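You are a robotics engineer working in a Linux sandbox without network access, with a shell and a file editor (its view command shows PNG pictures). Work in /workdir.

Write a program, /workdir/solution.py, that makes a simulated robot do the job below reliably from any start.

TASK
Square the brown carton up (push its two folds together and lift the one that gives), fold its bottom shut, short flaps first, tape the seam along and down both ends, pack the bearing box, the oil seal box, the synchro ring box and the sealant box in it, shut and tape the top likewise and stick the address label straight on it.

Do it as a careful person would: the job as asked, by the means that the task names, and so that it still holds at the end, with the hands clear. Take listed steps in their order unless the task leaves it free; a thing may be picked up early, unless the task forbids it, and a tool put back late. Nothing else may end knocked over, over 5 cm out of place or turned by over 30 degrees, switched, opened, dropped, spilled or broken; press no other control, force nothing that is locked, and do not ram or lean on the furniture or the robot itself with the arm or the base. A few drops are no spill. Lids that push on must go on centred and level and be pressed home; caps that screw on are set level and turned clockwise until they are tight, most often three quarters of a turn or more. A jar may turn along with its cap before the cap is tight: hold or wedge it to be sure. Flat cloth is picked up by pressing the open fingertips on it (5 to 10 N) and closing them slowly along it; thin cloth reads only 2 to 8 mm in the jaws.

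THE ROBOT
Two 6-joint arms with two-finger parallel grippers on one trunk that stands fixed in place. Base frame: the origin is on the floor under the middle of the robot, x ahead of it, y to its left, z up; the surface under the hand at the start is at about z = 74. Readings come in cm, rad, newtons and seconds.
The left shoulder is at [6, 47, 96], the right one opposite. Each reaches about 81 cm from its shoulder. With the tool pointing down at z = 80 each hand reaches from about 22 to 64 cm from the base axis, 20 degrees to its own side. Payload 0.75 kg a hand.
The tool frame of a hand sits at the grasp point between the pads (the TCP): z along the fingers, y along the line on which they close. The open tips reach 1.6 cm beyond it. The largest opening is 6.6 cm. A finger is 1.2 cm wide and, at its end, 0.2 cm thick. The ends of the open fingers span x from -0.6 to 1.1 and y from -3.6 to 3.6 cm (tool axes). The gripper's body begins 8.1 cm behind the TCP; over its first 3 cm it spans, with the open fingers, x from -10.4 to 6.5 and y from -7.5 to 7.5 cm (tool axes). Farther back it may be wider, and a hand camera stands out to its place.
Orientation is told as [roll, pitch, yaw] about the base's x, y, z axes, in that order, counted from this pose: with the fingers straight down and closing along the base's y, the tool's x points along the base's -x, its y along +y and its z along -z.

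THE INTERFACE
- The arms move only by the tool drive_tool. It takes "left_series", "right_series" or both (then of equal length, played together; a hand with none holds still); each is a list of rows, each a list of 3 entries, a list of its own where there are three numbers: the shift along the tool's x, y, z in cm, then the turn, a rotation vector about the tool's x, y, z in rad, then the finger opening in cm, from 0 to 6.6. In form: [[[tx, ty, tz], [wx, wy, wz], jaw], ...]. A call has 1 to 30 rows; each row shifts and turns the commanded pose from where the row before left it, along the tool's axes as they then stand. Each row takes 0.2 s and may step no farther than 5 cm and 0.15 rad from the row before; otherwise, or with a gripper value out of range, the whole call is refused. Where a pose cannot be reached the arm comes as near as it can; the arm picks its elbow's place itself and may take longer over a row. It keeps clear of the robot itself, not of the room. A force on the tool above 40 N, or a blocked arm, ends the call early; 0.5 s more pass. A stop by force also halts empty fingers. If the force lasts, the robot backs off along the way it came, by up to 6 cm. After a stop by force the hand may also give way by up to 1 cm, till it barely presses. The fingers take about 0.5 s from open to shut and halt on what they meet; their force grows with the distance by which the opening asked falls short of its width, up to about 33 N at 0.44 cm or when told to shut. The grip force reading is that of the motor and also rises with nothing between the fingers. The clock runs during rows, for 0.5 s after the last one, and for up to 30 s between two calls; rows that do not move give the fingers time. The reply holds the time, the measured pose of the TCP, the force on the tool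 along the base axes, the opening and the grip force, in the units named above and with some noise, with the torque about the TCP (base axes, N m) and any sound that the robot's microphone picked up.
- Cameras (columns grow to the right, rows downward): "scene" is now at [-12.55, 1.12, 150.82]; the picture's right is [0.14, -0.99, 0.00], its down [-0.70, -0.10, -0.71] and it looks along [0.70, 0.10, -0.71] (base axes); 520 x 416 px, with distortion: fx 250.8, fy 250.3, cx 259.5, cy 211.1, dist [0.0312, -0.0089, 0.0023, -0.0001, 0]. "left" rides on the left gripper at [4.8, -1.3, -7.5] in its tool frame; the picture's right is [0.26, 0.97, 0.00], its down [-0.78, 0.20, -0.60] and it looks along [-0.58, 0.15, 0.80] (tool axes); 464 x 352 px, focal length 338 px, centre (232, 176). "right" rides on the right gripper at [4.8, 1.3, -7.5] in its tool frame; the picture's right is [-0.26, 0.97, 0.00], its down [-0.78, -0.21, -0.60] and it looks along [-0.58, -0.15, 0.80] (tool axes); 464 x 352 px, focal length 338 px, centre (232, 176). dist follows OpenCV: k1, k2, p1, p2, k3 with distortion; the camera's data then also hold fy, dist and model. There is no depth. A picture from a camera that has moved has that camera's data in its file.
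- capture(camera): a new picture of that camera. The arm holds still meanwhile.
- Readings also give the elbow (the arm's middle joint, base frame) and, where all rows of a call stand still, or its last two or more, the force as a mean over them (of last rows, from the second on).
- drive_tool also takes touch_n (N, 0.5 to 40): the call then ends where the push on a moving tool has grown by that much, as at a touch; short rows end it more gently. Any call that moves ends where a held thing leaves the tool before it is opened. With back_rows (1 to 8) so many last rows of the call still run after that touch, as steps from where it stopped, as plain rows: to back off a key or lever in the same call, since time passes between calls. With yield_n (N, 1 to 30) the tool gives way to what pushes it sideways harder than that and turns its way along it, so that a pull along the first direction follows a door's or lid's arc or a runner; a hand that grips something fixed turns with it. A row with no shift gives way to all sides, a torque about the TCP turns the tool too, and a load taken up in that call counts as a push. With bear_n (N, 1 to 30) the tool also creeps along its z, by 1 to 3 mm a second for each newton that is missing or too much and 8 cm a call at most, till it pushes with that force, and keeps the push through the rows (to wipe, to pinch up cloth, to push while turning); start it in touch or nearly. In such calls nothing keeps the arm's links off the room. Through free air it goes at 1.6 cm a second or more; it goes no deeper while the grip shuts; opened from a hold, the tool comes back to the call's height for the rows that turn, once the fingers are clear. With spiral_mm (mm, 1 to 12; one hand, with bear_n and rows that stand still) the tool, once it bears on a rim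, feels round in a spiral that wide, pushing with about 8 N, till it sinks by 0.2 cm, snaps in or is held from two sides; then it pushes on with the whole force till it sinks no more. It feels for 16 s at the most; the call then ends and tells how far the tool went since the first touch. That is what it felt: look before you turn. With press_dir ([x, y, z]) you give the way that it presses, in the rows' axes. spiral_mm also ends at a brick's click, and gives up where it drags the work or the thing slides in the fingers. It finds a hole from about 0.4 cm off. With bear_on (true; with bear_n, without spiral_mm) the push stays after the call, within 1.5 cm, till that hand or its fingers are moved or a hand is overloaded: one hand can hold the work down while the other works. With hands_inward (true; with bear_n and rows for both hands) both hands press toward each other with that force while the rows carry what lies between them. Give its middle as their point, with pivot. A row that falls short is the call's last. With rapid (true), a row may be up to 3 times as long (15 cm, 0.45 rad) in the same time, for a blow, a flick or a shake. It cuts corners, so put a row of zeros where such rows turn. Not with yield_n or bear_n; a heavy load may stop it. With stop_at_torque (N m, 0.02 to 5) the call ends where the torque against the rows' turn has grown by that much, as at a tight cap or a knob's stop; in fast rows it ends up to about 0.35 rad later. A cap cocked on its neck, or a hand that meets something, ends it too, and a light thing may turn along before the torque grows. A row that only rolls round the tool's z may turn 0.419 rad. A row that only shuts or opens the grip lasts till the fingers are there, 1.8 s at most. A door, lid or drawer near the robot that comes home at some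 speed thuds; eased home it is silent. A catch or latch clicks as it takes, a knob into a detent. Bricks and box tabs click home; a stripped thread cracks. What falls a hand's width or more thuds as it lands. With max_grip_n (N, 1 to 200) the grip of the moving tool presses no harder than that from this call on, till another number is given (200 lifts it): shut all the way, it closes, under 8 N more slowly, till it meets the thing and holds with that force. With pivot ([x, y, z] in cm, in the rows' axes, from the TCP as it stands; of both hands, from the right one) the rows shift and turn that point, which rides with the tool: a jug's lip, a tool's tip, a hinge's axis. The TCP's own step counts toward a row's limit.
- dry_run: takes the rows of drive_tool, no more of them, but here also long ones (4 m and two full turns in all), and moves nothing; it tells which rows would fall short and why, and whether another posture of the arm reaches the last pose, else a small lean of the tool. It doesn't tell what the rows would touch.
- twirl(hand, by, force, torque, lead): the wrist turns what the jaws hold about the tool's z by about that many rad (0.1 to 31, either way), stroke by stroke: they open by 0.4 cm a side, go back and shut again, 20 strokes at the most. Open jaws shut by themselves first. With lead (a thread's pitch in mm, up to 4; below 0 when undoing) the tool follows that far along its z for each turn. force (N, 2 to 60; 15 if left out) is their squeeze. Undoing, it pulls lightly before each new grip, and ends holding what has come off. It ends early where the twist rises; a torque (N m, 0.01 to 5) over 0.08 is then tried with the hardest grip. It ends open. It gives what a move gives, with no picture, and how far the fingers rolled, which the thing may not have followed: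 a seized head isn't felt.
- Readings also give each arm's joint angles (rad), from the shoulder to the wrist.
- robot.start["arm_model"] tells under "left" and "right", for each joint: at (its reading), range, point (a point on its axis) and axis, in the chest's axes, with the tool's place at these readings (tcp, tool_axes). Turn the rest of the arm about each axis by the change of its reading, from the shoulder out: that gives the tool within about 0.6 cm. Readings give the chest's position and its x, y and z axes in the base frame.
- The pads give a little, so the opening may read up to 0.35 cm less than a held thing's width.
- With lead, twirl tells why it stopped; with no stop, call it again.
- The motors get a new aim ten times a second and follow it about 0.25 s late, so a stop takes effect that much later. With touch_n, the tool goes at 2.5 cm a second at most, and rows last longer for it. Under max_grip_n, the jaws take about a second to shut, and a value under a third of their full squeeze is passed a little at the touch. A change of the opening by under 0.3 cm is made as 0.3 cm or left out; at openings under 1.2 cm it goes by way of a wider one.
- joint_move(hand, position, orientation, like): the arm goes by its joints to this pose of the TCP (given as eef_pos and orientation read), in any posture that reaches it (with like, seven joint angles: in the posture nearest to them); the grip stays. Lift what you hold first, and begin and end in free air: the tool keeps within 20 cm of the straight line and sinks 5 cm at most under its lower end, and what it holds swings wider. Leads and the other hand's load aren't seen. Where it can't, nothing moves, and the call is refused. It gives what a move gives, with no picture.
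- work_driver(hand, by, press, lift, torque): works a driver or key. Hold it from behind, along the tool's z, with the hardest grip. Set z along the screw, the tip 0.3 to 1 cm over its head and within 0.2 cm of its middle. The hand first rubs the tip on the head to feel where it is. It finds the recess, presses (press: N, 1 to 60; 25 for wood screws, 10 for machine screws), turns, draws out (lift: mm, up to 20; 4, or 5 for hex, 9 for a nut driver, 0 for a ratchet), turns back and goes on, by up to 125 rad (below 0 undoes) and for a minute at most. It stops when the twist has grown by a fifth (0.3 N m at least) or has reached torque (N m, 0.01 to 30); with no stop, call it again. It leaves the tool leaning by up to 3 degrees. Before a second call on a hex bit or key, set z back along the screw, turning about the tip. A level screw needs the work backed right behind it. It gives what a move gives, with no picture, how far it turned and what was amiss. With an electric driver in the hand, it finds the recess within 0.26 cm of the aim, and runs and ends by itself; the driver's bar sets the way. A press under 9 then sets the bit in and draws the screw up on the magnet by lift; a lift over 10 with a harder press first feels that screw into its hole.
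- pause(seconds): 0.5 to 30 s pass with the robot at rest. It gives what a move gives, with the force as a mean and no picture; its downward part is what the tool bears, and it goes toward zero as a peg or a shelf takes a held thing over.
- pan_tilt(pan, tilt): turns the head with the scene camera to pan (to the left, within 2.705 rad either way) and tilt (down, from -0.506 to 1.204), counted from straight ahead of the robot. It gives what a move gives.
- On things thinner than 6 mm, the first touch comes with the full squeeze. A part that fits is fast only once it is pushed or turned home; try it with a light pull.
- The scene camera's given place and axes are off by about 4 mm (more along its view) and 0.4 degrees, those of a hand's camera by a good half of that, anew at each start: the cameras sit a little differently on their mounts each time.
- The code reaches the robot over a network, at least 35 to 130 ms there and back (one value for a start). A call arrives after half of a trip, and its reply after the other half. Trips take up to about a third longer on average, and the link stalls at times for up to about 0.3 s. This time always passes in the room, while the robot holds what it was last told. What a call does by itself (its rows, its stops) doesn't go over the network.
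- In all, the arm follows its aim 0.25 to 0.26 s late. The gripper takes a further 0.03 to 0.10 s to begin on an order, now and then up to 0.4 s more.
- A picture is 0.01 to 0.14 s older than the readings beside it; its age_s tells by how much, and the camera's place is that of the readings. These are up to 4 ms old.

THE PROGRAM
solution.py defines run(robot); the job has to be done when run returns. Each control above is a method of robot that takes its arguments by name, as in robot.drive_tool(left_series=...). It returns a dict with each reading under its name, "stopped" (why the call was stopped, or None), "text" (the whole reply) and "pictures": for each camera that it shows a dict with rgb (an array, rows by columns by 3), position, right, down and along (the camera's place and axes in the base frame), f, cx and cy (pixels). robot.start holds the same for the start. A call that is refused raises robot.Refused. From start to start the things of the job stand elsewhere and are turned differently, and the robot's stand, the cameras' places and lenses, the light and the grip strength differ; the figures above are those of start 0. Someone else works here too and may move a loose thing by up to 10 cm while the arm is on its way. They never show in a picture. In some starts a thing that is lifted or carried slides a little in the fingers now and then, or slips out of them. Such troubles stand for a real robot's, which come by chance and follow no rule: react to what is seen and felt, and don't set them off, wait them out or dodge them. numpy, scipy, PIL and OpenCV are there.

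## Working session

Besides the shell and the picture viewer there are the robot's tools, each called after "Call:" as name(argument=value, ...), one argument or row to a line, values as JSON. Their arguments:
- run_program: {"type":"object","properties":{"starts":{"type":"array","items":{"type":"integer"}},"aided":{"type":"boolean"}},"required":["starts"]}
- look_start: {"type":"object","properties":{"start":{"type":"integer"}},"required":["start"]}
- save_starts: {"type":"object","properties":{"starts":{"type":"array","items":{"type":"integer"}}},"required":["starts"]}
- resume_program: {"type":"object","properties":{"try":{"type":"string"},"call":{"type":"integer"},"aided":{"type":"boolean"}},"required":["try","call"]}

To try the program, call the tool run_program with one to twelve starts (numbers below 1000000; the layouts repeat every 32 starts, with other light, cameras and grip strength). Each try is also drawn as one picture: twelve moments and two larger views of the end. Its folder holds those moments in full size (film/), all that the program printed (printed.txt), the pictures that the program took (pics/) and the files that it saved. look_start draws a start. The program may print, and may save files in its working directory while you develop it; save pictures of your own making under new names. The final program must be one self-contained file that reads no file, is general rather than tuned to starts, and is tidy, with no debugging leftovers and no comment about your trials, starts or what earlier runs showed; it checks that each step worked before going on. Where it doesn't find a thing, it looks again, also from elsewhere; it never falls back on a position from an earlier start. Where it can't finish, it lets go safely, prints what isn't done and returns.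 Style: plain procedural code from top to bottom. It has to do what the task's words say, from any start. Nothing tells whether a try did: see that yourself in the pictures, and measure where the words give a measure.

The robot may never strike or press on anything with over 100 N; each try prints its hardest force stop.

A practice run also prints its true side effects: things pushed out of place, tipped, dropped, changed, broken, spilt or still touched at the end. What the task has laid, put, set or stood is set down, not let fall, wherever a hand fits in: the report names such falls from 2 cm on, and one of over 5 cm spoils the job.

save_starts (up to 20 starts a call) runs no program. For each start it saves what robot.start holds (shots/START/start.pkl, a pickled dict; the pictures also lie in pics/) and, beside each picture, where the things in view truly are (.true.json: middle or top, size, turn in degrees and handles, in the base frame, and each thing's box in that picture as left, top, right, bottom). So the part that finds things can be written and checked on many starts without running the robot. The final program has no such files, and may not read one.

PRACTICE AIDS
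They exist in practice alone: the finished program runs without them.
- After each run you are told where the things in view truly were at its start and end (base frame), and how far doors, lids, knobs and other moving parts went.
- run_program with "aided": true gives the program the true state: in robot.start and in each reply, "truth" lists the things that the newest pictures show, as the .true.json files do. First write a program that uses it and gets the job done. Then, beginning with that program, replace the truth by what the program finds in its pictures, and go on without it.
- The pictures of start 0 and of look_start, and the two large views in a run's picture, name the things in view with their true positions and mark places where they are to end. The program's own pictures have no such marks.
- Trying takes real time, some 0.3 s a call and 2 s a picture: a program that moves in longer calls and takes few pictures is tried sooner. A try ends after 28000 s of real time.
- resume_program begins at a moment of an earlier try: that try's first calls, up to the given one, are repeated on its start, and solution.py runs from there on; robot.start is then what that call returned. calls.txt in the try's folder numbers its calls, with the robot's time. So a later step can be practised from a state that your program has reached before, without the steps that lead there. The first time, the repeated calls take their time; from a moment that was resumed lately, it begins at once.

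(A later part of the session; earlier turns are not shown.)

```bash
cd /workdir && cat src/c_open.py
```

```text
# ---------------------------------------------------------------- the work place

NEIGHBOURS = ('board', 'feeder', 'gun', 'handle')
WORK_Y, WORK_YAW = -11.0, 0.06
BOARD_SHIFT = 3.9


def free_place(packing=False):
    """Where the carton stands clear of its neighbours, with room for the tape gun behind it: as near as may be to
    where both hands reach it well or, for packing, farther to the right."""
    wanted = 1.5 * free_place()[1] - 4.5 if packing else WORK_Y
    places = np.array([(np.interp(y, (-16, WORK_Y), (39, 41.2)), y, TABLE)
                       for y in wanted + vec(*sorted(np.arange(-20, 20, 0.5), key=abs))])
    rim = np.array([(x, y, 0) for x in np.arange(-12, 13, 2) for y in (-8, 0, 8)] + [(17.5, y, 0) for y in (-2, 2.5)])
    room = plan_distance(places[:, None] + rim, *NEIGHBOURS).min(1)
    return places[np.minimum(room, 2.0).argmax()]


def slide_board(shift):
    """Slide the board with the left fingertips, set on it between the boxes."""
    middle = level(state['obstacles']['board'][0]) + (TABLE + BOARD[2]) * UP
    spots = middle + np.array([(x, y, 0) for x in np.arange(-4, 4.1, 0.5) for y in np.arange(-3, 8.1, 0.5)])
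    spot = spots[(np.minimum(plan_distance(spots, *BOXES), 3.0) - 0.3 * np.abs(spots - middle) @ (1, 0.1, 0)).argmax()]
    p, R = tip_at(spot, tilted(unit(level(spot - SHOULDER['left'])), 0.1))
    travel('left', (p + 8 * UP, R, 0.0))
    p = p + feel_table('left', (p, R), (5.0, 3.0, 1.5)) * UP
    press_down('left', 2.2)
    start = level(measured('left')[0]) + p[2] * UP
    steer('left', [(start + share * shift, R) for share in (0.4, 0.7, 0.9, 1, 1)], 4, [UP])
    #D rep('board slid from %s' % start, 'left')
    restart('left', measured('left'))
    move(left=shifted('left', 9 * UP))
    park('left')
    see_board()


def make_way():
    """Keep the board in its place. Where it takes up the work place, slide it aside, by less than would put it out of place."""
    see_board()
    home, axes, _ = state.setdefault('board home', state['obstacles']['board'])
    aside = BOARD_SHIFT * (home[1] - np.abs(axes[1, :2]) @ BOARD[:2] / 2 < WORK_Y + 6)
    for _ in range(3):
        off = state['obstacles']['board'][0] - home
        if aside and off[1] < aside - 1.2 or np.linalg.norm(off) > BOARD_SHIFT + 0.5:
            slide_board(vec(0, aside, 0) - off)
    #D print('work place', free_place())


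# ---------------------------------------------------------------- squaring the carton up
# The tube lies on a long wall. A is the fold at its left end, u points from A along that wall, and the
# short walls stand at the wall angle; the other fold, C, is the upper right corner.

HOOK = 5.0


def tube_pose(aside=0.0):
    """A point of fold A, so far aside from its middle; also u and the wall angle."""
    carton = state['carton']
    u, angle = heading(carton['yaw']), np.radians(carton['walls'])
    return carton['place'] - (LENGTH + WIDTH * np.cos(angle)) / 2 * u + aside * np.cross(UP, u), u, angle


def tube_corner(A, u, angle):
    return A + (LENGTH + WIDTH * np.cos(angle)) * u + (CARD + WIDTH * np.sin(angle)) * UP


def expect_tube(shift, degrees):
    A, u, _ = tube_pose()
    expect_carton(place=level(A + tube_corner(A, u, np.radians(degrees))) / 2 + shift * u + TABLE * UP, walls=degrees)


def backstop(point, u, tilt=0.33):
    """The left hand, shut, with the front edge of its tips over a point; it leans aside where its reach needs that."""
    poses = [tip_at(point - 0.6 * u, turn(u, lean) @ tilted(u, tilt + lean / 5), 0.0) for lean in np.arange(0, 0.5, 0.05)]
    return next((pose for pose in poses if slack('left', *pose[:2]) > 0.05), poses[-1])


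def hook(point, u, tilt=0.3, finger=1):
    """The right hand, open along the tube, with its outer (1) or inner (-1) fingertip at a point."""
    R = frame(-UP * np.cos(tilt) - u * np.sin(tilt), -u)
    return tip_at(point + finger * HOOK / 2 * R[:, 1], R, HOOK)


def best_room():
    """The shift and turn of the flat carton, and the line to push along, that leave both hands most room at the folds.
    An arm is firm enough only close to its shoulder, or where the push points nearly at it."""
    middle, span = state['carton']['place'], LENGTH + WIDTH
    shifts = np.array([(x, y, 0) for x in np.arange(-14, 13.0) for y in np.arange(-14, 15.0)])
    from_shoulder = lambda hand, points: np.linalg.norm(level(points - SHOULDER[hand]), axis=1)
    ways = []
    for swing in np.arange(0, 0.6, 0.11):
        u, v, _ = turn(UP, state['carton']['yaw'] + swing).T
        rim = shifts[:, None] + [middle + a * span * u + b * 12.6 * v for a in np.linspace(-0.5, 0.5, 9) for b in np.linspace(-1, 1, 7)]
        free = np.min([plan_distance(rim, *NEIGHBOURS).min(1) + 0.5, rim[..., 0].min(1) - 18.5, 70 - rim[..., 0].max(1),
                       rim[..., 0].mean(1) - 35], 0)
        for aside in (0.0, -3.5, 3.5):
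            fold = middle + shifts - span / 2 * u + aside * v
            giving = np.abs((fold - SHOULDER['left']) @ v) * from_shoulder('left', fold) / 750
            room = np.min([free, 3.9 - giving, 59.5 - from_shoulder('left', fold - 7 * u - 4 * v),
                           0.4 * (47 - from_shoulder('right', fold + span * u)),
                           plan_distance(fold - 2 * u, *NEIGHBOURS), plan_distance(fold + (span + 5) * u, 'gun', 'handle')], 0)
            effort = 0.03 * np.linalg.norm(shifts, axis=1) + 0.4 * (shifts.any(1) | (swing > 0)) + 0.4 * swing + 0.03 * abs(aside)
            merit = np.minimum(room, 2.0) - effort
            ways.append((merit.max(), swing, aside, merit.argmax()))
    _, swing, aside, index = max(ways)
    #D print('room %.1f (%.1f as it lies)' % (max(ways)[0], max(w[0] for w in ways[:3])), shifts[index][:2], 'swing', round(swing, 2), 'aside', aside)
    return shifts[index], swing, aside


def make_room():
    """Slide the flat carton, with the right fingertips on it, to where it is best opened; returns the line to push along.
    It follows their turn only while it slides, so a short slide makes a detour."""
    for _ in range(3):
        shift, swing, aside = best_room()
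        if np.linalg.norm(shift) < 1.1 and swing == 0:
            break
        middle, u = state['carton']['place'], tube_pose()[1]
        p, R = tip_at(middle + 2.5 * u + 1.2 * UP, frame(-UP, -u))
        R = max((turn(UP, angle) @ R for angle in (0, np.pi / 2, -np.pi / 2)), key=lambda R: slack('right', p, R))
        travel('right', (p + 6 * UP, R, OPEN))
        p = p + (feel_table('right', (p, R)) - 0.6) * UP
        path = [shift + 2.5 * (turn(UP, swing) @ u - u)]
        if np.linalg.norm(shift) < 18 * swing:
            nearer, farther = min(shift[0], 0) - 4.5, max(shift[0], 0) + 4.5
            path.insert(0, vec(nearer if middle[0] + nearer > 34 else farther, shift[1] / 2, 0))
        path[-1] = path[-1] + 1.2 * unit(path[-1] - sum(path[:-1]))
        move(4, right=[(p + step, turn(UP, swing * (i + 1) / len(path)) @ R) for i, step in enumerate(path)])
        #D brief('dragged by %s %.0f' % (shift, np.degrees(swing)), 'right'); rep('', 'right')
        restart('right', measured('right'))
        move(right=shifted('right', 8 * UP))
        expect_carton(place=middle + shift, yaw=bearing(u) + swing)
        see_carton(HANDS)
    return aside


def hook_tip():
    return tip('right') - HOOK / 2 * measured('right')[1][:, 1]


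def squeeze(C, u, height):
    """Push the folds together, with the edge of each fingertip as high as its crease, and lift the right fold.
    The left arm, which gives way round its shoulder, leans against the push. Tells whether the walls have parted,
    which brings the folds closer."""
    up = height + 0.3
    for _ in range(6):
        move(5, right=[hook(C + out * u + up * UP, u) for out in (2.2, -0.9)])
        miss = (hook_tip() - C)[2] - height
        #D print('   touch', ((hook_tip() - C) @ u).round(2), ((hook_tip() - C)[2]).round(2))
        if abs(miss) < 0.09:
            break
        up -= 0.85 * miss
    spans, backing, resting = [], tip('left'), state['goal']['left']
    around = np.cross(UP, backing - SHOULDER['left']) / 62
    for lift, push, brace in ((0.0, 3.5, 2.5), (1.0, 5.0, 4.2), (2.5, 5.0, 4.2), (4.5, 5.0, 4.2), (7.8, 4.5, 3.5)):
        poses = dict(left=(resting[0] + min(brace * abs(around @ u), 3.8) * np.sign(around @ u) * around, resting[1]),
                     right=hook(C + ((hook_tip() - C) @ u - push) * u + (up + lift) * UP, u))
        if move(3, **poses):
            move(3, **poses)
        spans.append(np.linalg.norm(hook_tip() - tip('left')))
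        #D brief('  lift %.1f span %.2f left %.1f/%.1f' % (lift, spans[-1], (tip('left') - backing) @ u, (tip('left') - backing) @ np.cross(UP, u)))
        if spans[0] < LENGTH + WIDTH - 2 or spans[0] - spans[-1] > 1 + 0.3 * lift or (backing - tip('left')) @ u > 3:
            return False
    return spans[-2] - spans[-1] > 0.35


def pry(A, aside, height, tilt):
    """Bear down with the left hand behind fold A, and squeeze the flat carton with the right at a height."""
    _, u, _ = tube_pose()
    C = level(tube_corner(*tube_pose(aside))) + TABLE * UP
    C = C + feel_table('right', hook(C + 1.5 * u, u)) * UP
    move(6, left=backstop(A - 0.35 * UP, u, tilt))
    press_down('left', 1.3)
    if squeeze(C, u, height):
        return True
    for hand in HANDS:
        restart(hand, measured(hand))
    move(6, left=[shifted('left', 1.5 * UP - 0.5 * u), shifted('left', 8 * UP - 2 * u)],
         right=[shifted('right', 0.8 * UP + 1.5 * u), shifted('right', 8 * UP + 2 * u)])
    return False


def raise_tube(A, u, degrees):
    """Swing the walls on past upright, the left hand backing fold A and shoving the tube clear of the board."""
    shove = max(s for s in np.arange(0, 13.0) if s == 0 or slack('left', *backstop(A + (s + 2.4) * u, u, 0.5)[:2]) > 0.03)
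    #D print('shove', shove)
    for least, push, share in ((42, 3, 0), (55, 1.5, 0), (58, 1, 0.5), (64, 0.5, 1), (77, 0.5, 1), (90, 0.5, 1), (102, 0.5, 1)):
        angle, fold = np.radians(max(least, degrees)), A + shove * share * u
        high = least > 50
        on_wall = fold + 2.5 * high * (np.cos(angle) * u + np.sin(angle) * UP) + 0.6 * u
        poses = dict(left=backstop(on_wall, u, np.interp(least, (42, 55, 77), (0.33, 0.55, 0.85))),
                     right=hook(tube_corner(level(fold) + TABLE * UP, u, angle) - push * u - 0.6 * UP, u))
        if move(6, **poses):
            move(4, **poses)
        correct('right', [u], 0.5)
        correct('left', [] if high else [UP], 0.5)
        #D brief('raise %.0f' % least, *HANDS)
    expect_tube((tip('left') - tube_pose()[0]) @ u + 1.2, 105)
    see_carton(walls=(2, 135))
    need(state['carton']['walls'] > 90, 'the carton does not rise')


def crease_tube(aside):
    """Press the tube over to its stop, so that it springs back square."""
    A, u, angle = tube_pose(aside)
    on_top = lambda a, depth, tilt=-0.12: hook(tube_corner(A, u, a) - (HOOK + 0.3) * u + (CARD - depth) * UP, u, tilt, -1)
    move(4, right=on_top(angle + 0.1, 0.8, 0.15))
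    #D brief('pressed', *HANDS)
    withdraw('left', *(up * UP - back * u for up, back in ((3.5, 4), (15, 16), (24, 24))))
    move(6, right=[on_top(a, 0.8) for a in np.linspace(angle + 0.1, np.radians(130), 4)[1:]])
    for degrees in (133, 136, 139, 142):
        height = tip('right')[2]
        stopped = move(6, right=on_top(np.radians(degrees), 0.8))
        #D brief('over %d' % degrees, 'right')
        if stopped or height - tip('right')[2] < 0.2 and degrees > 133:
            break
    move(6, right=[on_top(a, d) for a, d in zip(np.radians([130, 120, 110, 100, 92]), (0.6, 0.5, 0.3, 0, -0.5))])
    move(8, right=shifted('right', 7 * UP))
    #D brief('free')
    expect_tube(3.0, 86)


def square_up():
    for height, tilt in ((0.83, 0.3), (0.74, 0.36), (0.92, 0.27), (0.8, 0.42), (0.66, 0.3)):
        see_carton(HANDS, walls=(2, 110))
        flat = state['carton']['walls'] < 12
        aside = make_room() if flat else 0.0
        A, u, angle = tube_pose(aside)
        C = tube_corner(A, u, angle)
        travel('left', backstop(A - 0.9 * u + 6 * UP, u, tilt))
        travel('right', hook(C + 1.5 * u + 5 * UP, u))
        confirm_carton()
        A = A - 0.6 * u + feel_table('left', backstop(A - 0.9 * u, u, tilt)) * UP
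        if not flat:
            steer('right', [hook(C + 1.5 * u - depth * UP, u) for depth in (0.0, 0.8)])
        if not flat or pry(A, aside, height, tilt):
            break
        for hand in HANDS:
            park(hand)
    else:
        raise Again('the folds do not part')
    raise_tube(A + (tip('left') - A) @ u * u + 0.6 * u, u, np.degrees(angle))
    crease_tube(aside)
    see_carton(HANDS, walls=(2, 110))
    need(state['carton']['walls'] > 70, 'the carton springs back')
```

```bash
cd /workdir && cat src/d_flaps.py
```

```text
# ---------------------------------------------------------------- standing the carton up and turning it over
# A standing carton is given by its middle and by f, the level direction of its length, away from the robot.
# state['folds'] has, for each upper flap, the range of angles in which it can stand after what was done to it.

SQUARE = (72, 108)
HOLDING = (-4, 1.1)
UNFOLDED = {name: (-9, 9) for name in FLAP_NAMES}


def pinch_flap(pose, approach, opening=5.0):
    """Come up to a flap's edge with the right hand and take hold of it."""
    p, R = pose
    travel('right', (p + approach, R, opening))
    confirm_carton()
    steer('right', [(p + 0.7 * approach, R), pose])
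    set_jaw('right', 0)
    #D rep('pinch', 'right')


def lower_carton():
    """Let the carton, which hangs in the right hand about 1.5 cm over the table, down till it stands, and let go."""
    correct('right')
    p, R = state['goal']['right']
    feel_table('right', (p - 1.5 * UP, R), (0.8,))
    #D brief('down', 'right')
    set_jaw('right', 4.0)
    move(right=shifted('right', 7 * UP))


def standing_up(skew):
    """Poses that come up to the lying tube's upper bottom flap, so far askew, and stand the tube at the work place."""
    A, u, angle = tube_pose()
    v, reach, place = np.cross(UP, u), HEIGHT / 2 + FLAP, free_place()
    axes = lambda share: tilted(v, 1.3 * (1 - share), -np.pi / 2) @ turn((0, 1, 0), skew)
    grip = (WIDTH * np.sin(angle) + 1.5 * CARD) * UP + WIDTH * np.cos(angle) * u - (2 * reach - 1.9) * v
    edge, turning = A + LENGTH / 2 * u + reach * v, place - vec(1, 7, 0)
    route = [(edge + grip - 6.5 * axes(0)[:, 2], axes(0))]
    for share in np.linspace(0, 1, 7):
        pivot = edge + share * (turning - (WIDTH / 2 + CARD) * v - edge) + 1.5 * min(1, 2 * share) * UP
        route.append((pivot + turn(-u, share * np.pi / 2) @ grip, axes(share)))
    p, R = route[-1]
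    for share in np.linspace(0, 1, 7)[1:]:
        Q = turn(UP, min(1, 1.2 * share) * (WORK_YAW - np.pi / 2 - bearing(v)))
        route.append((turning + share ** 4 * (place - turning) + Q @ (p - turning), Q @ R))
    return route


def stand_up():
    """Take the square tube by its upper bottom flap and stand it on its top flaps at the work place."""
    park('left')
    see_carton(HANDS, walls=(60, 110))
    lying = state['carton']
    skew = max((0, -0.2, 0.2, -0.4, 0.4, -0.6), key=lambda skew: min(comfort('right', standing_up(skew)), 0.15) - 0.05 * abs(skew))
    route = standing_up(skew)
    #D print('skew', skew, comfort('right', route).round(2))
    pinch_flap(route[1], route[0][0] - route[1][0])
    move(10, right=route[2:])
    lower_carton()
    expect_carton(attitude=STANDING, place=free_place(), yaw=WORK_YAW, walls=90)
    park('right')
    confirm_attitude(lying)
    state['folds'] = dict(UNFOLDED)
    see_carton(HANDS, walls=SQUARE)


def clamping(hand, middle, f, out, ahead, up, roll):
    """An open hand, level, with its fingertips so far out from a long wall of the standing carton."""
    toward = -SIDE[hand] * np.cross(UP, f)
    R = frame(toward, np.cross(UP, toward)) @ turn(UP, -SIDE[hand] * np.radians(roll)) @ turn((0, 1, 0), 0.07)
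    return tip_at(middle + (1.3 + up) * UP + (ahead - 3.3) * f - (WIDTH / 2 + CARD + out) * toward, R, OPEN)


def tip_on_end():
    """Lift the carton between both hands and set it on its far end, with the open top toward the robot."""
    def both(speed, out, *place):
        trims = dict(state['trim'])
        for share in (1.0, 0.85, 0.7):
            if not move(speed, **{hand: clamping(hand, middle, f, max(out, share * out), *place) for hand in HANDS}):
                break
            state['trim'].update(trims)
        for hand in HANDS:
            correct(hand, [np.cross(UP, f)], 0.7)
        #D brief(str((out,) + place), *HANDS)

    see_carton(HANDS)
    (middle, f), standing = carton_pose(), state['carton']
    ahead = np.clip(49.5 - middle[0], 5, 10)
    for hand in HANDS:
        travel(hand, clamping(hand, middle, f, 4, 0, 6, 0))
    confirm_carton()
    both(10, 3, 0, 0, 0)
    both(10, 0.3, 0, 0, 0)
    state['trim']['left'][:3] -= 1.5 * f
    state['trim']['right'][:3] -= 0.7 * f
    both(5, -3, 0, 0, 0)
    for place in ((0, 4, 0), (0, 8, 0), (ahead / 2, 8, 45), (ahead, 6, 90)):
        both(8, -3, *place)
    for up in (2, -0.3, -1.0):
        both(5, -3, ahead, up, 90)
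    for hand in HANDS:
        state['trim'][hand] *= 0.5
    both(5, 0, ahead, 0, 90)
    both(8, 4, ahead, 1.5, 90)
    both(12, 4, ahead, 16, 90)
    expect_carton(attitude=ON_END, place=state['carton']['place'] + (ahead - 4) * f, lower=90, **dict.fromkeys(FLAP_NAMES, 0))
    confirm_attitude(standing)
    see_carton(HANDS)


def set_upright():
    """Take the carton, which stands on its end, by its right flap and roll it on to its bottom."""
    see_carton(HANDS)
    (middle, f), on_end = carton_pose(), state['carton']
    n, place = np.cross(UP, f), np.maximum(free_place(packing=True), (0, -24, 0))
    R = tilted(f, 1.22)
    grip = middle - (HEIGHT / 2 + FLAP - 1.9) * f - (WIDTH + CARD) / 2 * n
    pinch_flap((grip, R), -7 * R[:, 2])
    edge = level(middle) + (HEIGHT / 2 + CARD) * f + TABLE * UP
    route = []
    for share in np.linspace(0, 1, 7)[1:]:
        Q = turn(UP, -share * bearing(f)) @ turn(n, share * np.pi / 2)
        pivot = edge + share * (place - (LENGTH / 2 + CARD) * heading(0) - edge) + 1.5 * min(1, 3 * share) * UP
        route.append((pivot + Q @ (grip - edge), Q @ R))
    move(10, right=route)
    lower_carton()
    expect_carton(attitude=STANDING, place=place, yaw=0.0)
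    confirm_attitude(on_end)
    state['folds'] = dict(UNFOLDED)
    see_carton(HANDS)


def slide_carton(place, fold):
    """Take the open carton by its right flap and slide it to a place, leaving that flap at a fold angle."""
    def holding(middle, f, degrees):
        R = turn(f, -np.radians(degrees)) @ tilted(f, 0.0)
        return middle - (WIDTH + CARD) / 2 * np.cross(UP, f) + HEIGHT / 2 * UP - (FLAP - 3.0) * R[:, 2], R

    middle, f = carton_pose()
    p, R = holding(middle, f, state['carton']['right'])
    pinch_flap((p, R), -8 * R[:, 2], OPEN)
    p, R = holding(level(place) + middle[2] * UP, heading(WORK_YAW), fold)
    steer('right', [(p, R)] * 2, 6)
    set_jaw('right', 5.0)
    move(right=shifted('right', -8 * R[:, 2]))
    expect_carton(place=place, yaw=WORK_YAW, right=fold)


# ---------------------------------------------------------------- folding the flaps

def on_long_flap(hand, middle, f, degrees, press, along, lead=2.3, radius=FLAP, tilt=None):
    """Shut fingers lying over a long flap's edge (or, with no lead, on its face) at a fold angle. They lie the
    flatter, the more the flap leans out. Far out, the left ones lie askew for reach."""
    out, angle = SIDE[hand] * np.cross(UP, f), np.radians(degrees)
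    tilt = tilt or np.interp(degrees, (-20, 0, 45, 90), (1.42, 1.25, 1.12, 1.04))
    R = tilted(-out, tilt) @ turn((1, 0, 0), -0.2 * (hand == 'left' and along > 0))
    edge = (middle + along * f + (WIDTH / 2 - radius * np.sin(angle) + CARD * np.cos(angle)) * out
            + (HEIGHT / 2 + radius * np.cos(angle) + CARD * np.sin(angle) - press) * UP)
    return tip_at(edge + lead * (R[:, 2] - 0.3 * R[:, 0]) - 0.6 * R[:, 0], R, 0.0)


def pin_left_wall(along, right_pose):
    """Bring the right hand to a pose, and press the left on the left flap's edge, with that flap leaning out a little.
    Returns the flap's angle."""
    start = state['carton']['left']
    lean = np.clip(start, -14, -4)
    pin = lambda degrees, press: on_long_flap('left', *carton_pose(), degrees, press, along)
    travel('left', pin(start, -4.5))
    travel('right', right_pose)
    confirm_carton()
    steer('left', [pin(start, -2.5), pin(start, -1.2)])
    state['trim']['left'][:3] += 0.3 * np.cross(UP, carton_pose()[1])
    steer('left', [pin(start, 0.8), pin(lean, 1.8), pin(lean, 1.8)], 5, [UP])
    return lean


def crease_short_flap(name):
    """Push a short flap far in, so that it springs back only part of the way. The left hand pins the left wall,
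    and the push begins near that wall, as it would shear the carton farther out."""
    middle, f = carton_pose()
    end, n = 1 if name == 'far' else -1, np.cross(UP, f)
    hinge = middle + end * (LENGTH / 2) * f + (HEIGHT / 2 - CARD) * UP

    def at(inward, up):
        tilt = np.interp(up, (6, 8), (0.45, 0.62)) if name == 'far' else np.interp(up, (-2, 3, 9, 12), (0.28, 0.42, 0.42, 0.2))
        aside = np.interp(up, (-0.5, 3.6), (0.5, 4.3))
        return tip_at(hinge - end * inward * f + aside * n + up * UP, tilted(end * f, tilt, end * np.pi / 2), 0.0)

    pin_left_wall(-6.5 * end, at(-2.6, 10.2))
    steer('right', [at(-2.6, 9.3), at(-2.6, 8.3)], 12)
    #D brief('out', *HANDS)
    for inward, up in ((-2.4, 6.6), (0, 6.2), (1.8, 5.2), (3.2, 3.9), (4.2, 2.5), (4.7, 1), (4.6, -0.7), (4.2, -2.2), (4.1, -2.6)):
        steer('right', [at(inward, up)])
        if tip('right')[2] > hinge[2] + up + 2.0:
            break
    #D brief('deep', *HANDS)
    deep = tip('right')[2] < hinge[2] - 0.5
    state['trim']['right'][2] = 0
    move(right=[shifted('right', (4 - up) * UP), at(5.5, 12)] if deep else shifted('right', (11 - up) * UP))
    move(left=shifted('left', 6.5 * UP))
    state['folds'][name] = (48, 78) if deep else (-15, 36)
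    need(deep, 'the %s short flap does not go in' % name)
    expect_carton(**{name: 60})


def tuck_short_flaps():
    """Hold both short flaps down with the open right hand while the left folds its long flap over them."""
    middle, f = carton_pose()
    top = middle + HEIGHT / 2 * UP
    holding = lambda up, far: tip_at(top + far * f - 1.6 * np.cross(UP, f) + up * UP - 3.45 * R[:, 1], R, OPEN)
    for askew in np.arange(0.1, 0.41, 0.03):
        R = tilted(heading(bearing(f) + askew), 0.62, np.pi / 2)
        if 0 < joints_for('right', *holding(-1.5, 5.2)[:2])[5] < 3.0:
            break
    left = lambda degrees, press: on_long_flap('left', middle, f, degrees, press, 6.5)
    lean = pin_left_wall(6.5, holding(12, 5.7))
    steer('right', [holding(8, 5.8), holding(5.5, 5.8)])
    steer('right', [holding(1.5, 5.4), holding(-0.3, 5.2)], 5)
    bear_down('right', holding(-0.5, 5.2))
    #D brief('hold', *HANDS)
    move(5, left=[left(a, 2) for a in np.linspace(lean, 50, 6)[1:]])
    #D brief('left', *HANDS)
    move(8, right=holding(16, 5))
    move(5, left=[pose for pose in (left(a, 2) for a in (65, 73, 80, 85, 90)) if slack('left', *pose[:2]) > 0.02] or left(55, 2))
    #D brief('down', *HANDS)
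    move(8, left=[left(70, 0), left(55, -2), left(45, -5)])
    state['folds'].update(left=(-15, 57), far=(48, 90), near=(48, 90))
    expect_carton(left=42, far=87, near=84)


def close_long_flaps():
    """Fold the right long flap while the left hand steadies the carton by the other, just clear of its way. Then
    fold the left one, whose finger ends holding both."""
    start, ajar = state['carton']['right'], np.clip(state['carton']['left'], 30, 46)
    left = lambda degrees, press: on_long_flap('left', *carton_pose(), degrees, press, *HOLDING)
    edge = lambda degrees, press: on_long_flap('right', *carton_pose(), degrees, press, 4, np.interp(degrees, (0, 45), (2.0, 1.2)))
    face = lambda degrees, press: on_long_flap('right', *carton_pose(), degrees, press, 4, 0, 5.6)
    travel('left', left(ajar, -4.5))
    travel('right', edge(start, -5))
    confirm_carton()
    steer('left', [left(ajar, -3), left(ajar, -2)])
    steer('right', [edge(start, -3), edge(start, -1.5)])
    state['folds'].update(left=(27, 90), right=(-30, 90))
    move(5, left=[left(ajar, 0), left(ajar + 2, 0.5)], right=[edge(start, 0), edge(start + 4, 1.1)])
    #D brief('steady', *HANDS)
    for angles in np.linspace(start, 90, 7)[1:].reshape(3, 2):
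        move(5, right=[edge(a, 1.5) for a in angles])
        correct('right', [UP], 0.6)
    #D brief('right', *HANDS)
    need(not move(8, right=[edge(70, 0), edge(55, -2), edge(50, -4.5), face(47, -4.5)]), 'the right hand is caught')
    correct('right')
    expect_carton(right=45, left=ajar + 4)
    see_carton(right=(-30, 60))
    need(state['carton']['right'] > 20, 'the right long flap does not fold')
    move(5, right=[face(47, -2), face(47, 0.5), face(60, 1.2), face(75, 1.4), face(90, 1.4)])
    #D brief('face', *HANDS)
    steer('left', [left(ajar, -2.5), left(ajar, -2)])
    expect_carton(right=88, left=ajar)
    see_carton()
    steer('left', [left(ajar, -1.2)])
    for places in (((ajar, 0.8), (52, 1.5)), ((62, 2), (74, 2.2)), ((82, 2.6), (90, 3.2))):
        move(5, left=[left(*place) for place in places])
        correct('left', [UP], 0.6)
    #D brief('both', *HANDS)
    move(8, right=face(90, -8))
    press_down('left')
    #D brief('held', 'left')
    expect_carton(left=88, right=88, far=90, near=90)


def see_flaps():
    for hand in HANDS:
        park(hand)
    see_carton(HANDS, walls=SQUARE, **state['folds'])


def bring_to_work_place():
    """While its right flap stands, slide the carton to the work place by it, and bend it upright."""
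    for _ in range(2):
        carton = state['carton']
        off = carton['place'] - free_place()
        astray = np.linalg.norm(off) > 2.5 or off[0] > 1.5 or abs(carton['yaw'] - WORK_YAW) > 0.13
        if carton['right'] < -8 or astray and carton['right'] < 25:
            slide_carton(free_place(), 3.0 * (carton['right'] < -8))
            see_flaps()


def fold_flaps():
    """Shut the upper flaps, the short ones first; the left hand stays on the long ones."""
    see_flaps()
    if state['carton']['left'] < 25:
        bring_to_work_place()
        for name in ('far', 'near'):
            if state['carton'][name] < 40:
                crease_short_flap(name)
                see_flaps()
        tuck_short_flaps()
        see_flaps()
        need(state['carton']['left'] > 25, 'the short flaps do not stay under the long one')
    bring_to_work_place()
    close_long_flaps()
    see_carton(right=(30, 90))
    need(state['carton']['right'] > 70, 'the long flaps do not stay shut')
    expect_carton(right=88)
```

```bash
cd /workdir && cat src/e_tape.py src/f_pack.py
```

```text
# ---------------------------------------------------------------- taping
# state['hold'] tells how the right hand holds the gun, see grip_on_gun, and state['roller error'] how far
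# the roller has been felt to lie ahead of where that puts it.

FLAT_HOLD = vec(18.4, -0.7, -0.7)


def with_gun(roller, G, *jaw):
    grip, axes = grip_on_gun(state['hold'])
    return (roller + G @ grip, G @ axes) + jaw


def gun_tipped(degrees, lift=0.0):
    """The hand's pose with the gun tipped up on its roller end by so much, and drawn in from its place meanwhile."""
    roller, G = state['gun']
    angle, share = np.radians(degrees), min(1.0, degrees / 48)
    H = turn(UP, -share * bearing(G[:, 0])) @ G @ turn((0, 1, 0), angle) @ turn((1, 0, 0), angle)
    roller = roller + share * vec(50 - roller[0], max(-0.5 * (45 + roller[1]), -47 - roller[1]), 0)
    rest = 1.3 * np.hypot(*H[:2, 2]) - GUN_HALF_WIDTH + lift
    return with_gun(roller + rest * UP + GUN_HALF_WIDTH * H[:, 2], H)


def gun_over(along, up, lean=10, aside=0.0):
    """The hand's pose with the roller so far along and over the seam, and the gun leaning toward the robot."""
    (middle, f), angle = carton_pose(), np.radians(lean)
    x, y = f * np.sin(angle) - UP * np.cos(angle), f * np.cos(angle) + UP * np.sin(angle)
    roller = middle + along * f + (HEIGHT / 2 + CARD + up) * UP + aside * np.cross(UP, f) - state['roller error'] * y
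    return with_gun(roller, np.stack([x, y, np.cross(x, y)], 1))


def carry_gun(poses, speed=8.0, pressing=()):
    for pose in poses:
        steer('right', [pose], speed, pressing)
        need(gap('right') > 1.5, 'the tape gun is not in the hand')


def watch_gun():
    """Follow the gun where it slides or swings between the pads."""
    seen = see_handle(state['hold'] + state['handle bias'])
    if seen is not None:
        state['hold'] = seen - state['handle bias']


def lay_gun_down():
    """Tip the gun, which is reared up over its place, back on to its side and let go."""
    steer('right', [gun_tipped(degrees, 0.3) for degrees in (48, 36, 24, 12, 0)])
    set_jaw('right', 5.5)
    move(right=shifted('right', 12 * UP))
    #D print('gun back', true_of('red tape gun'))


def take_gun():
    """Grip the handle and rear the gun up on its roller, so that it doesn't swing down between the pads."""
    state.update({'hold': FLAT_HOLD, 'handle bias': np.zeros(3), 'roller error': 0.0})
    see_gun(['right'])
    travel('right', gun_tipped(0, 11) + (5.5,))
    before = state['gun']
    see_gun(['right'])
    need(np.linalg.norm(state['gun'][0] - before[0]) < 1.5, 'the tape gun has been moved')
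    if np.linalg.norm(state['gun'][0] - state.setdefault('gun home', state['gun'])[0]) > 3.5:
        state['gun home'] = state['gun']
    if np.linalg.norm(state['goal']['right'][0] - gun_tipped(0, 11)[0]) > 3:
        travel('right', gun_tipped(0, 11))
    steer('right', [gun_tipped(0, lift) for lift in (6, 4, 1.5, 0)])
    set_jaw('right', 0)
    need(1.5 < gap('right') < 2.7, 'the hand has missed the tape gun')
    carry_gun([gun_tipped(degrees) for degrees in (12, 24, 36, 48)])
    watch_gun()
    if state['hold'][1] > 1.3 and state.setdefault('regrips', 0) < 2:
        state['regrips'] += 1
        state['hold'][2] = state['hold'][1]
        lay_gun_down()
        raise Again('the tape gun has slid in the fingers')
    carry_gun([gun_tipped(58, 4), gun_over(9, 0, 10, -24), gun_over(14.5, -2, 10, -14)], 12)
    watch_gun()
    hold, share = see_held_gun(state['hold'])
    if share > 0.2:
        state.update({'hold': hold, 'handle bias': state['hold'] - hold})
    #D print('hold', hold, 'share %.2f' % share, 'bias', state['handle bias']); tape_st('hover')


def put_gun_back():
    state['gun'] = state['gun home']
    move(10, right=[gun_over(-12, 2, 30, -18), gun_over(2, 1, 20, -28), gun_tipped(48, 5)])
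    correct('right')
    state['handle bias'] = vec(0, 0.5, 0.5)
    watch_gun()
    steer('right', [gun_tipped(48, 2)])
    state['hold'][2] = state['hold'][1]
    lay_gun_down()


def roll(*places, pressing=()):
    """Take the roller through places, as gun_over has them; tells whether tape was heard to come off the roll."""
    state['heard'] = ''
    carry_gun([gun_over(*place) for place in places], 5, pressing)
    #D DBG['tape'] = DBG.get('tape', '') + ' %.0f,%.0f%s%s' % (*places[-1][:2], '+' * ('rip' in state['heard']), 'SNAP' * ('snap' in state['heard']))
    return 'rip' in state['heard']


def twist():
    """How far the roller trails, as the gun twists between the pads and forces them apart."""
    return np.clip(11 * (gap('right') - state['loose']), 0, 3.7)


def tape_wall(end, course):
    """Press the roller on the far (1) or near (-1) wall till the tape sticks, and roll it along a course of heights
    and leans. Returns how far along the carton the roller is aimed, and how far it seemed to be at the touch."""
    middle, f = carton_pose()
    push = lambda: twist() * (end > 0) + end * (measured('right')[0] - state['goal']['right'][0]) @ f
    for along in np.arange(12.2 if end > 0 else 13.4, 6.5, -0.6):
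        if roll((end * along, *course[0]), pressing=[f]) or push() > (3.8 if end > 0 else 1.8):
            break
        stand_firm('left')
    touch = (held_gun(state['hold'])[0] - middle) @ f + twist()
    #D tape_st('wall')
    along -= 0.3
    for place in course[1:]:
        along -= 0.4 * (push() < (1.8 if end > 0 else 0.6))
        roll((end * along, *place), pressing=[f])
        stand_firm('left')
    #D tape_st('on')
    return end * along, touch


def tape_top(stops):
    """Roll along the seam with the gun's weight on the roller, and with more where no tape comes off."""
    for along in stops:
        if not roll((along, ROLLER_RADIUS, top_lean(along)), pressing=[UP]) and twist() < 1.5:
            state['trim']['right'][2] = max(-2.0, state['trim']['right'][2] - 0.4)
        if along + twist() < -10.4:
            break
    #D tape_st('top')


def top_lean(along):
    return np.interp(along, (-10, 3, 9.5), (28, 21, 14))


def lay_tape():
    """Roll tape up the far wall, along the seam and down the near wall, while the left hand holds the carton.
    The roller leaves the carton at the edges, as the tape bridges a short way."""
    middle, f = carton_pose()
    n = np.cross(UP, f)
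    roll((14.3, -4, 9, -6), (14, -4.6, 8), (13.4, -4.6, 7), (12.8, -4.6, 7))
    state['loose'] = gap('right')
    #D tape_st('beside')
    along, touch = tape_wall(1, [(up, 7) for up in (-4.6, -3.4, -2.2, -1.0)])
    roll((along + 0.7, 0.1, 7), pressing=[f])
    state['roller error'] = np.clip(LENGTH / 2 + ROLLER_RADIUS + 0.15 - touch, -1.5, 1.5)
    #D print('roller error %.1f' % state['roller error'])
    roll((12.2, 1.0, 8), pressing=[f])
    roll((11.5, 2.6, 10), (9.6, 2.4, 13))
    #D tape_st('over')
    state['trim']['right'][2] = 0
    tape_top((9.3, 7.6, 5.5, 3.3, 1))
    beside = lambda up: tip_at(middle - 3 * f + 5.8 * n + (HEIGHT / 2 + CARD + up) * UP, tilted(-n, 0.95))
    move(6, left=[shifted('left', 8 * UP), beside(7)])
    state['trim']['left'][:3] = 0
    steer('left', [beside(3), beside(1.5)], 5)
    steer('left', [beside(0)], 5, [UP])
    press_down('left', 2.8)
    tape_top((-1.3, -3.7, -6.1, -8.4, -10.2, -11.2, -12.2, -13.2, -14.0))
    state['trim']['right'][2] += 1.0
    roll((-11.3, 2.2, 28), pressing=[UP])
    state['trim']['right'][2] = 1.5
    lean = next((lean for lean in (68, 65, 62, 59) if comfort('right', [gun_over(s, -2, lean) for s in (-15, -13.5, -12)]) > 0.06), 56)
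    roll((-13.8, 2.2, 40), (-15.2, 1.2, 52), (-15.2, 0, lean))
    watch_gun()
    sag = twist() * 1.3
    roll((-15, sag - 2, lean), (-14, sag - 2, lean))
    #D tape_st('lean %d' % lean)
    along, _ = tape_wall(-1, [(sag - down, min(lean, most)) for down, most in ((2, 68), (3, 66), (4, 63), (4.8, 58))])
    state['heard'] = ''
    for lean in (49, 40, 31, 23):
        if 'snap' not in state['heard']:
            roll((along + 0.3, -4.6, lean), pressing=[f])
    roll((-15, -4.5, 30), (-16.5, -4, 32, -4), (-16.5, -2, 35, -12))
    #D tape_st('away')


def tape_on(picture, points, across):
    """For points on the carton, whether they are redder than the card on either side."""
    middle, left, right = (sample(picture['chroma'], project(picture, points + side * across))[:, 0] for side in (0, 5, -5))
    return middle - np.minimum(left, right) > 0.06


def seam_taped(picture):
    """The share of the seam that tape covers."""
    middle, f = carton_pose()
    n, seam = np.cross(UP, f), middle + (HEIGHT / 2 + CARD) * UP + np.linspace(-10.4, 10.4, 27)[:, None] * f
    return min(tape_on(picture, seam + side * n, n).mean() for side in (-0.6, 0.6))


def check_tape():
    """See that the tape covers the seam and reaches down both ends."""
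    picture = look()
    carton = find_carton(picture, {})
    need(carton, 'the flaps have come open')
    note_carton(carton)
    middle, f = carton_pose()
    n, top = np.cross(UP, f), middle + (HEIGHT / 2 + CARD) * UP
    tail = lambda end: top + end * (LENGTH / 2 + CARD) * f - np.linspace(0.8, 3.2, 7)[:, None] * UP
    share = lambda end: max(tape_on(picture, tail(end) + side * n, n).mean() for side in (-1.2, 0, 1.2))
    #D print('tape seam %.2f near %.2f' % (seam_taped(picture), share(-1)))
    need(seam_taped(picture) > 0.9, 'the tape does not cover the seam')
    need(share(-1) > 0.8, 'the tape does not reach down the near end')
    travel('right', viewing('right', top + 19 * f - 14 * n + 5 * UP, tail(1)[-1]) + (OPEN,))
    picture = look('right')
    #D print('far tail %.2f' % share(1)); mark()
    need(share(1) > 0.7, 'the tape does not reach down the far end')


def hold_taped_flaps():
    """Put the left hand back on flaps that some tape keeps shut already."""
    holding = lambda press: on_long_flap('left', *carton_pose(), 90, press, *HOLDING)
    travel('left', holding(-5))
    confirm_carton()
    steer('left', [holding(-2.5), holding(-0.5)], 5, [UP])
    press_down('left')


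def shut_and_tape():
    for hand in HANDS * bool(state['carton']['right'] > 80):
        park(hand)
    if state['carton']['right'] > 80 and seam_taped(look()) > 0.25:
        hold_taped_flaps()
    else:
        fold_flaps()
    persist(take_gun, hands=['right'])
    lay_tape()
    put_gun_back()
    move(8, left=shifted('left', 10 * UP))
    for hand in HANDS:
        park(hand)
    check_tape()


# ---------------------------------------------------------------- packing

# Three boxes go on the carton's floor, so far along it, and the long one on top of the first two
SLOTS, UPPER_SLOT = (-6.3, 0.0, 6.5), -3.0


def splay_long_flaps():
    """Bend both long flaps outward at once, so that a hand passes between them. The right fingers hook theirs from
    above; the left ones, which have farther to reach, lie flatter and bear on the edge."""
    def on_flap(hand, share, above=0.0):
        tilt, press = (1.05, 1.5) if hand == 'left' else (0.45, 0.3)
        start = state['carton'][hand] + 9 * (hand == 'right')
        return on_long_flap(hand, *carton_pose(), start + share * (-44 - start), -above or press, -2, 2.0, FLAP, tilt)

    state['folds'].update(left=(-42, 9), right=(-42, 9))
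    see_flaps()
    for hand in HANDS:
        travel(hand, on_flap(hand, 0, 5.5))
    confirm_carton()
    for hand in HANDS:
        steer(hand, [on_flap(hand, 0, above) for above in (3.5, 2)])
    for share in (0, 0.3, 0.55, 0.8, 1):
        move(6, **{hand: on_flap(hand, share) for hand in HANDS})
        for hand in HANDS:
            correct(hand, [UP], 0.5)
        #D brief('splay', *HANDS)
    for share, above in ((0.6, 1), (0.5, 6)):
        move(6, **{hand: on_flap(hand, share, above) for hand in HANDS})
    expect_carton(left=-20, right=-22)
    see_flaps()
    need(max(state['carton']['left'], state['carton']['right']) < -10, 'the long flaps do not stay apart')


def ready_for_packing():
    persist(splay_long_flaps)
    if state['carton']['place'][1] > free_place(packing=True)[1] + 3:
        persist(slide_carton, free_place(packing=True), state['carton']['right'])
        see_flaps()


def gripping(top, yaw, size, tilt, off=0.0):
    """The pose that holds a box, given by the middle of its top; the box stands out by off on the camera's side."""
    return tip_at(top - off * heading(yaw) - min(size[2] - 0.75, 2.2) * UP, tilted(heading(yaw), tilt, np.pi))


def ease(hand, pose):
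    """How comfortably a hand gets down to a pose; below 0 it doesn't."""
    p, R = pose[:2]
    return min(slack(hand, p, R), slack(hand, p + 7 * UP, R), 0.1 * clearance(hand, joints_for(hand, p + 3 * UP, R))[0], 0.25)


def grip_yaws(yaw, size):
    return yaw + np.arange(0, 2 * np.pi, np.pi / 2 if size[0] == size[1] else np.pi)


def relay_spot():
    """A free place on the table that both hands reach."""
    spots = np.array([(x, y, TABLE) for x in np.arange(32, 46.0) for y in np.arange(-22, 14.0, 0.5)])
    room = [weight * (reach - np.linalg.norm(level(spots - SHOULDER[hand]), axis=1))
            for hand, weight, reach in (('right', 0.3, 57), ('left', 0.2, 66))]
    room += [plan_distance(spots, name) - margin for name, margin in (('board', 5), ('carton', 6))]
    return spots[np.min(room, 0).argmax()]


def need_box(name, held):
    if not held:
        state['fallen'].add(name)
        raise Again('the %s is not well in the hand' % name)


def pick(hand, name, top, yaw, size, tilt, off):
    """Take a box from above, by where the hand's own camera sees it."""
    above = lambda height: gripping(top + height * UP, yaw, size, tilt, off)
    depth = top[2] - above(0)[0][2] + TCP_TO_TIP
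    travel(hand, above(depth + 6) + (OPEN,))
    steer(hand, [above(depth + 3.3), above(depth + 2.8)], 6)
    seen = see_box_closely(hand, name, top, yaw, size)
    #D print('pick', name, hand, 'top', top, 'close', seen and (seen[0] - top, np.degrees(seen[1] - yaw).round()), 'true', true_of(name)); mark()
    need(seen is not None and np.linalg.norm(seen[0] - top) < 3, 'the %s has been moved' % name)
    top, yaw = level(seen[0]) + top[2] * UP, seen[1]
    steer(hand, [above(depth + height) for height in (1.8, 1.3, 1.0, 0.8, -0.5)] + [above(0)], 6)
    set_jaw(hand, 0)
    #D print('gap', gap(hand), true_of(name))
    need_box(name, abs(gap(hand) + 0.1 - size[1]) < 0.8)
    move(**{hand: shifted(hand, 7 * UP)})
    need_box(name, gap(hand) > 1.2)


def set_down(hand, name, pose, above):
    p, R = pose
    need_box(name, gap(hand) > 1.2)
    for z in (above - 1, 3, 1.2, 0.3, -0.2):
        if gap(hand) > 1.2:
            steer(hand, [(p + z * UP, R)])
    #D print('down', true_of(name))
    held = gap(hand)
    set_jaw(hand, min(OPEN, held + 1.7))
    move(**{hand: (p + above * UP, R)})
    need_box(name, held > 1.2)


def relay(name, top, yaw, size):
    """Bring a box within the right hand's reach."""
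    spot = relay_spot() + size[2] * UP
    _, at_pick, at_spot, tilt = max(
        (min(ease('left', gripping(top, a, size, tilt)), ease('left', gripping(spot, b, size, tilt))) - 0.1 * abs(tilt), a, b, tilt)
        for tilt in (0, 0.15, -0.15, 0.3, -0.3, 0.45, -0.45) for a in grip_yaws(yaw, size) for b in np.arange(0, 6.2, np.pi / 4))
    #D print('relay', spot, round(_, 2), tilt)
    pick('left', name, top, at_pick, size, tilt, 0.0)
    travel('left', gripping(spot + 7 * UP, at_spot, size, tilt))
    set_down('left', name, gripping(spot, at_spot, size, tilt), 7)
    park('left')


def in_carton(name):
    """Whether the right hand's camera, over the open carton, sees a box's colour on the carton's floor."""
    middle, f = carton_pose()
    if np.linalg.norm(level(measured('right')[0] - middle)) > 9:
        travel('right', viewing('right', middle + 27 * UP - 3 * f, middle) + (OPEN,))
    picture = look('right')
    floor = np.array([(x, y, -2.5) for x in np.arange(-10, 10.1, 0.5) for y in np.arange(-7, 7.1, 0.5)])
    seen = sample(coloured(picture, BOXES[name][0]), project(picture, middle + floor @ turn(UP, bearing(f)).T)).sum() / 4
    #D print('in carton', name, seen, true_of(name))
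    return seen > 2.5


def slot_for(size):
    """Where a box goes along the carton, and how high what it lies on there is. A box on its edge goes where none
    comes on top."""
    if size[0] > 2 * size[1]:
        return UPPER_SLOT, max(state['packed'].get(slot, 2.0) for slot in SLOTS[:2])
    free = [slot for slot in SLOTS if slot not in state['packed']]
    return free[-1 if size[2] > size[1] else 0], 0.0


def pack(name):
    if loose_box(look(), name) is None and in_carton(name):
        state['packed'][slot_for(BOXES[name][1])[0]] = BOXES[name][1][2]
        return
    for relayed in (False, True):
        top, yaw, size = see_box(name)
        along, rest = slot_for(size)
        off, lean = (1.2, 0.12) if abs(along) > 5 else (0.0, 0.0)
        ease_there, at_pick, tilt = max((ease('right', gripping(top, a, size, t, off)) - 0.2 * abs(t - lean), a, t)
                                        for t in lean + vec(0, -0.12, 0.12) for a in grip_yaws(yaw, size))
        #D print(name, top, size, 'right ease %.2f' % ease_there)
        if ease_there > 0.03 or relayed:
            break
        park('right')
        relay(name, top, yaw, size)
    pick('right', name, top, at_pick, size, tilt, off)
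    for _ in range(2):
        see_carton()
        middle, f = carton_pose()
        place = level(middle) + along * f + (TABLE + 2 * CARD + rest + size[2]) * UP
        pose = gripping(place, bearing(f if along > 0 else -f), size, lean, off)
        above = TABLE + 21 + size[2] - place[2]
        if np.linalg.norm(measured('right')[0] - pose[0] - above * UP) > 3:
            travel('right', (pose[0] + above * UP, pose[1]))
    set_down('right', name, pose, above)
    need(in_carton(name), 'the %s is not in the carton' % name)
    state['packed'][along] = size[2]
```

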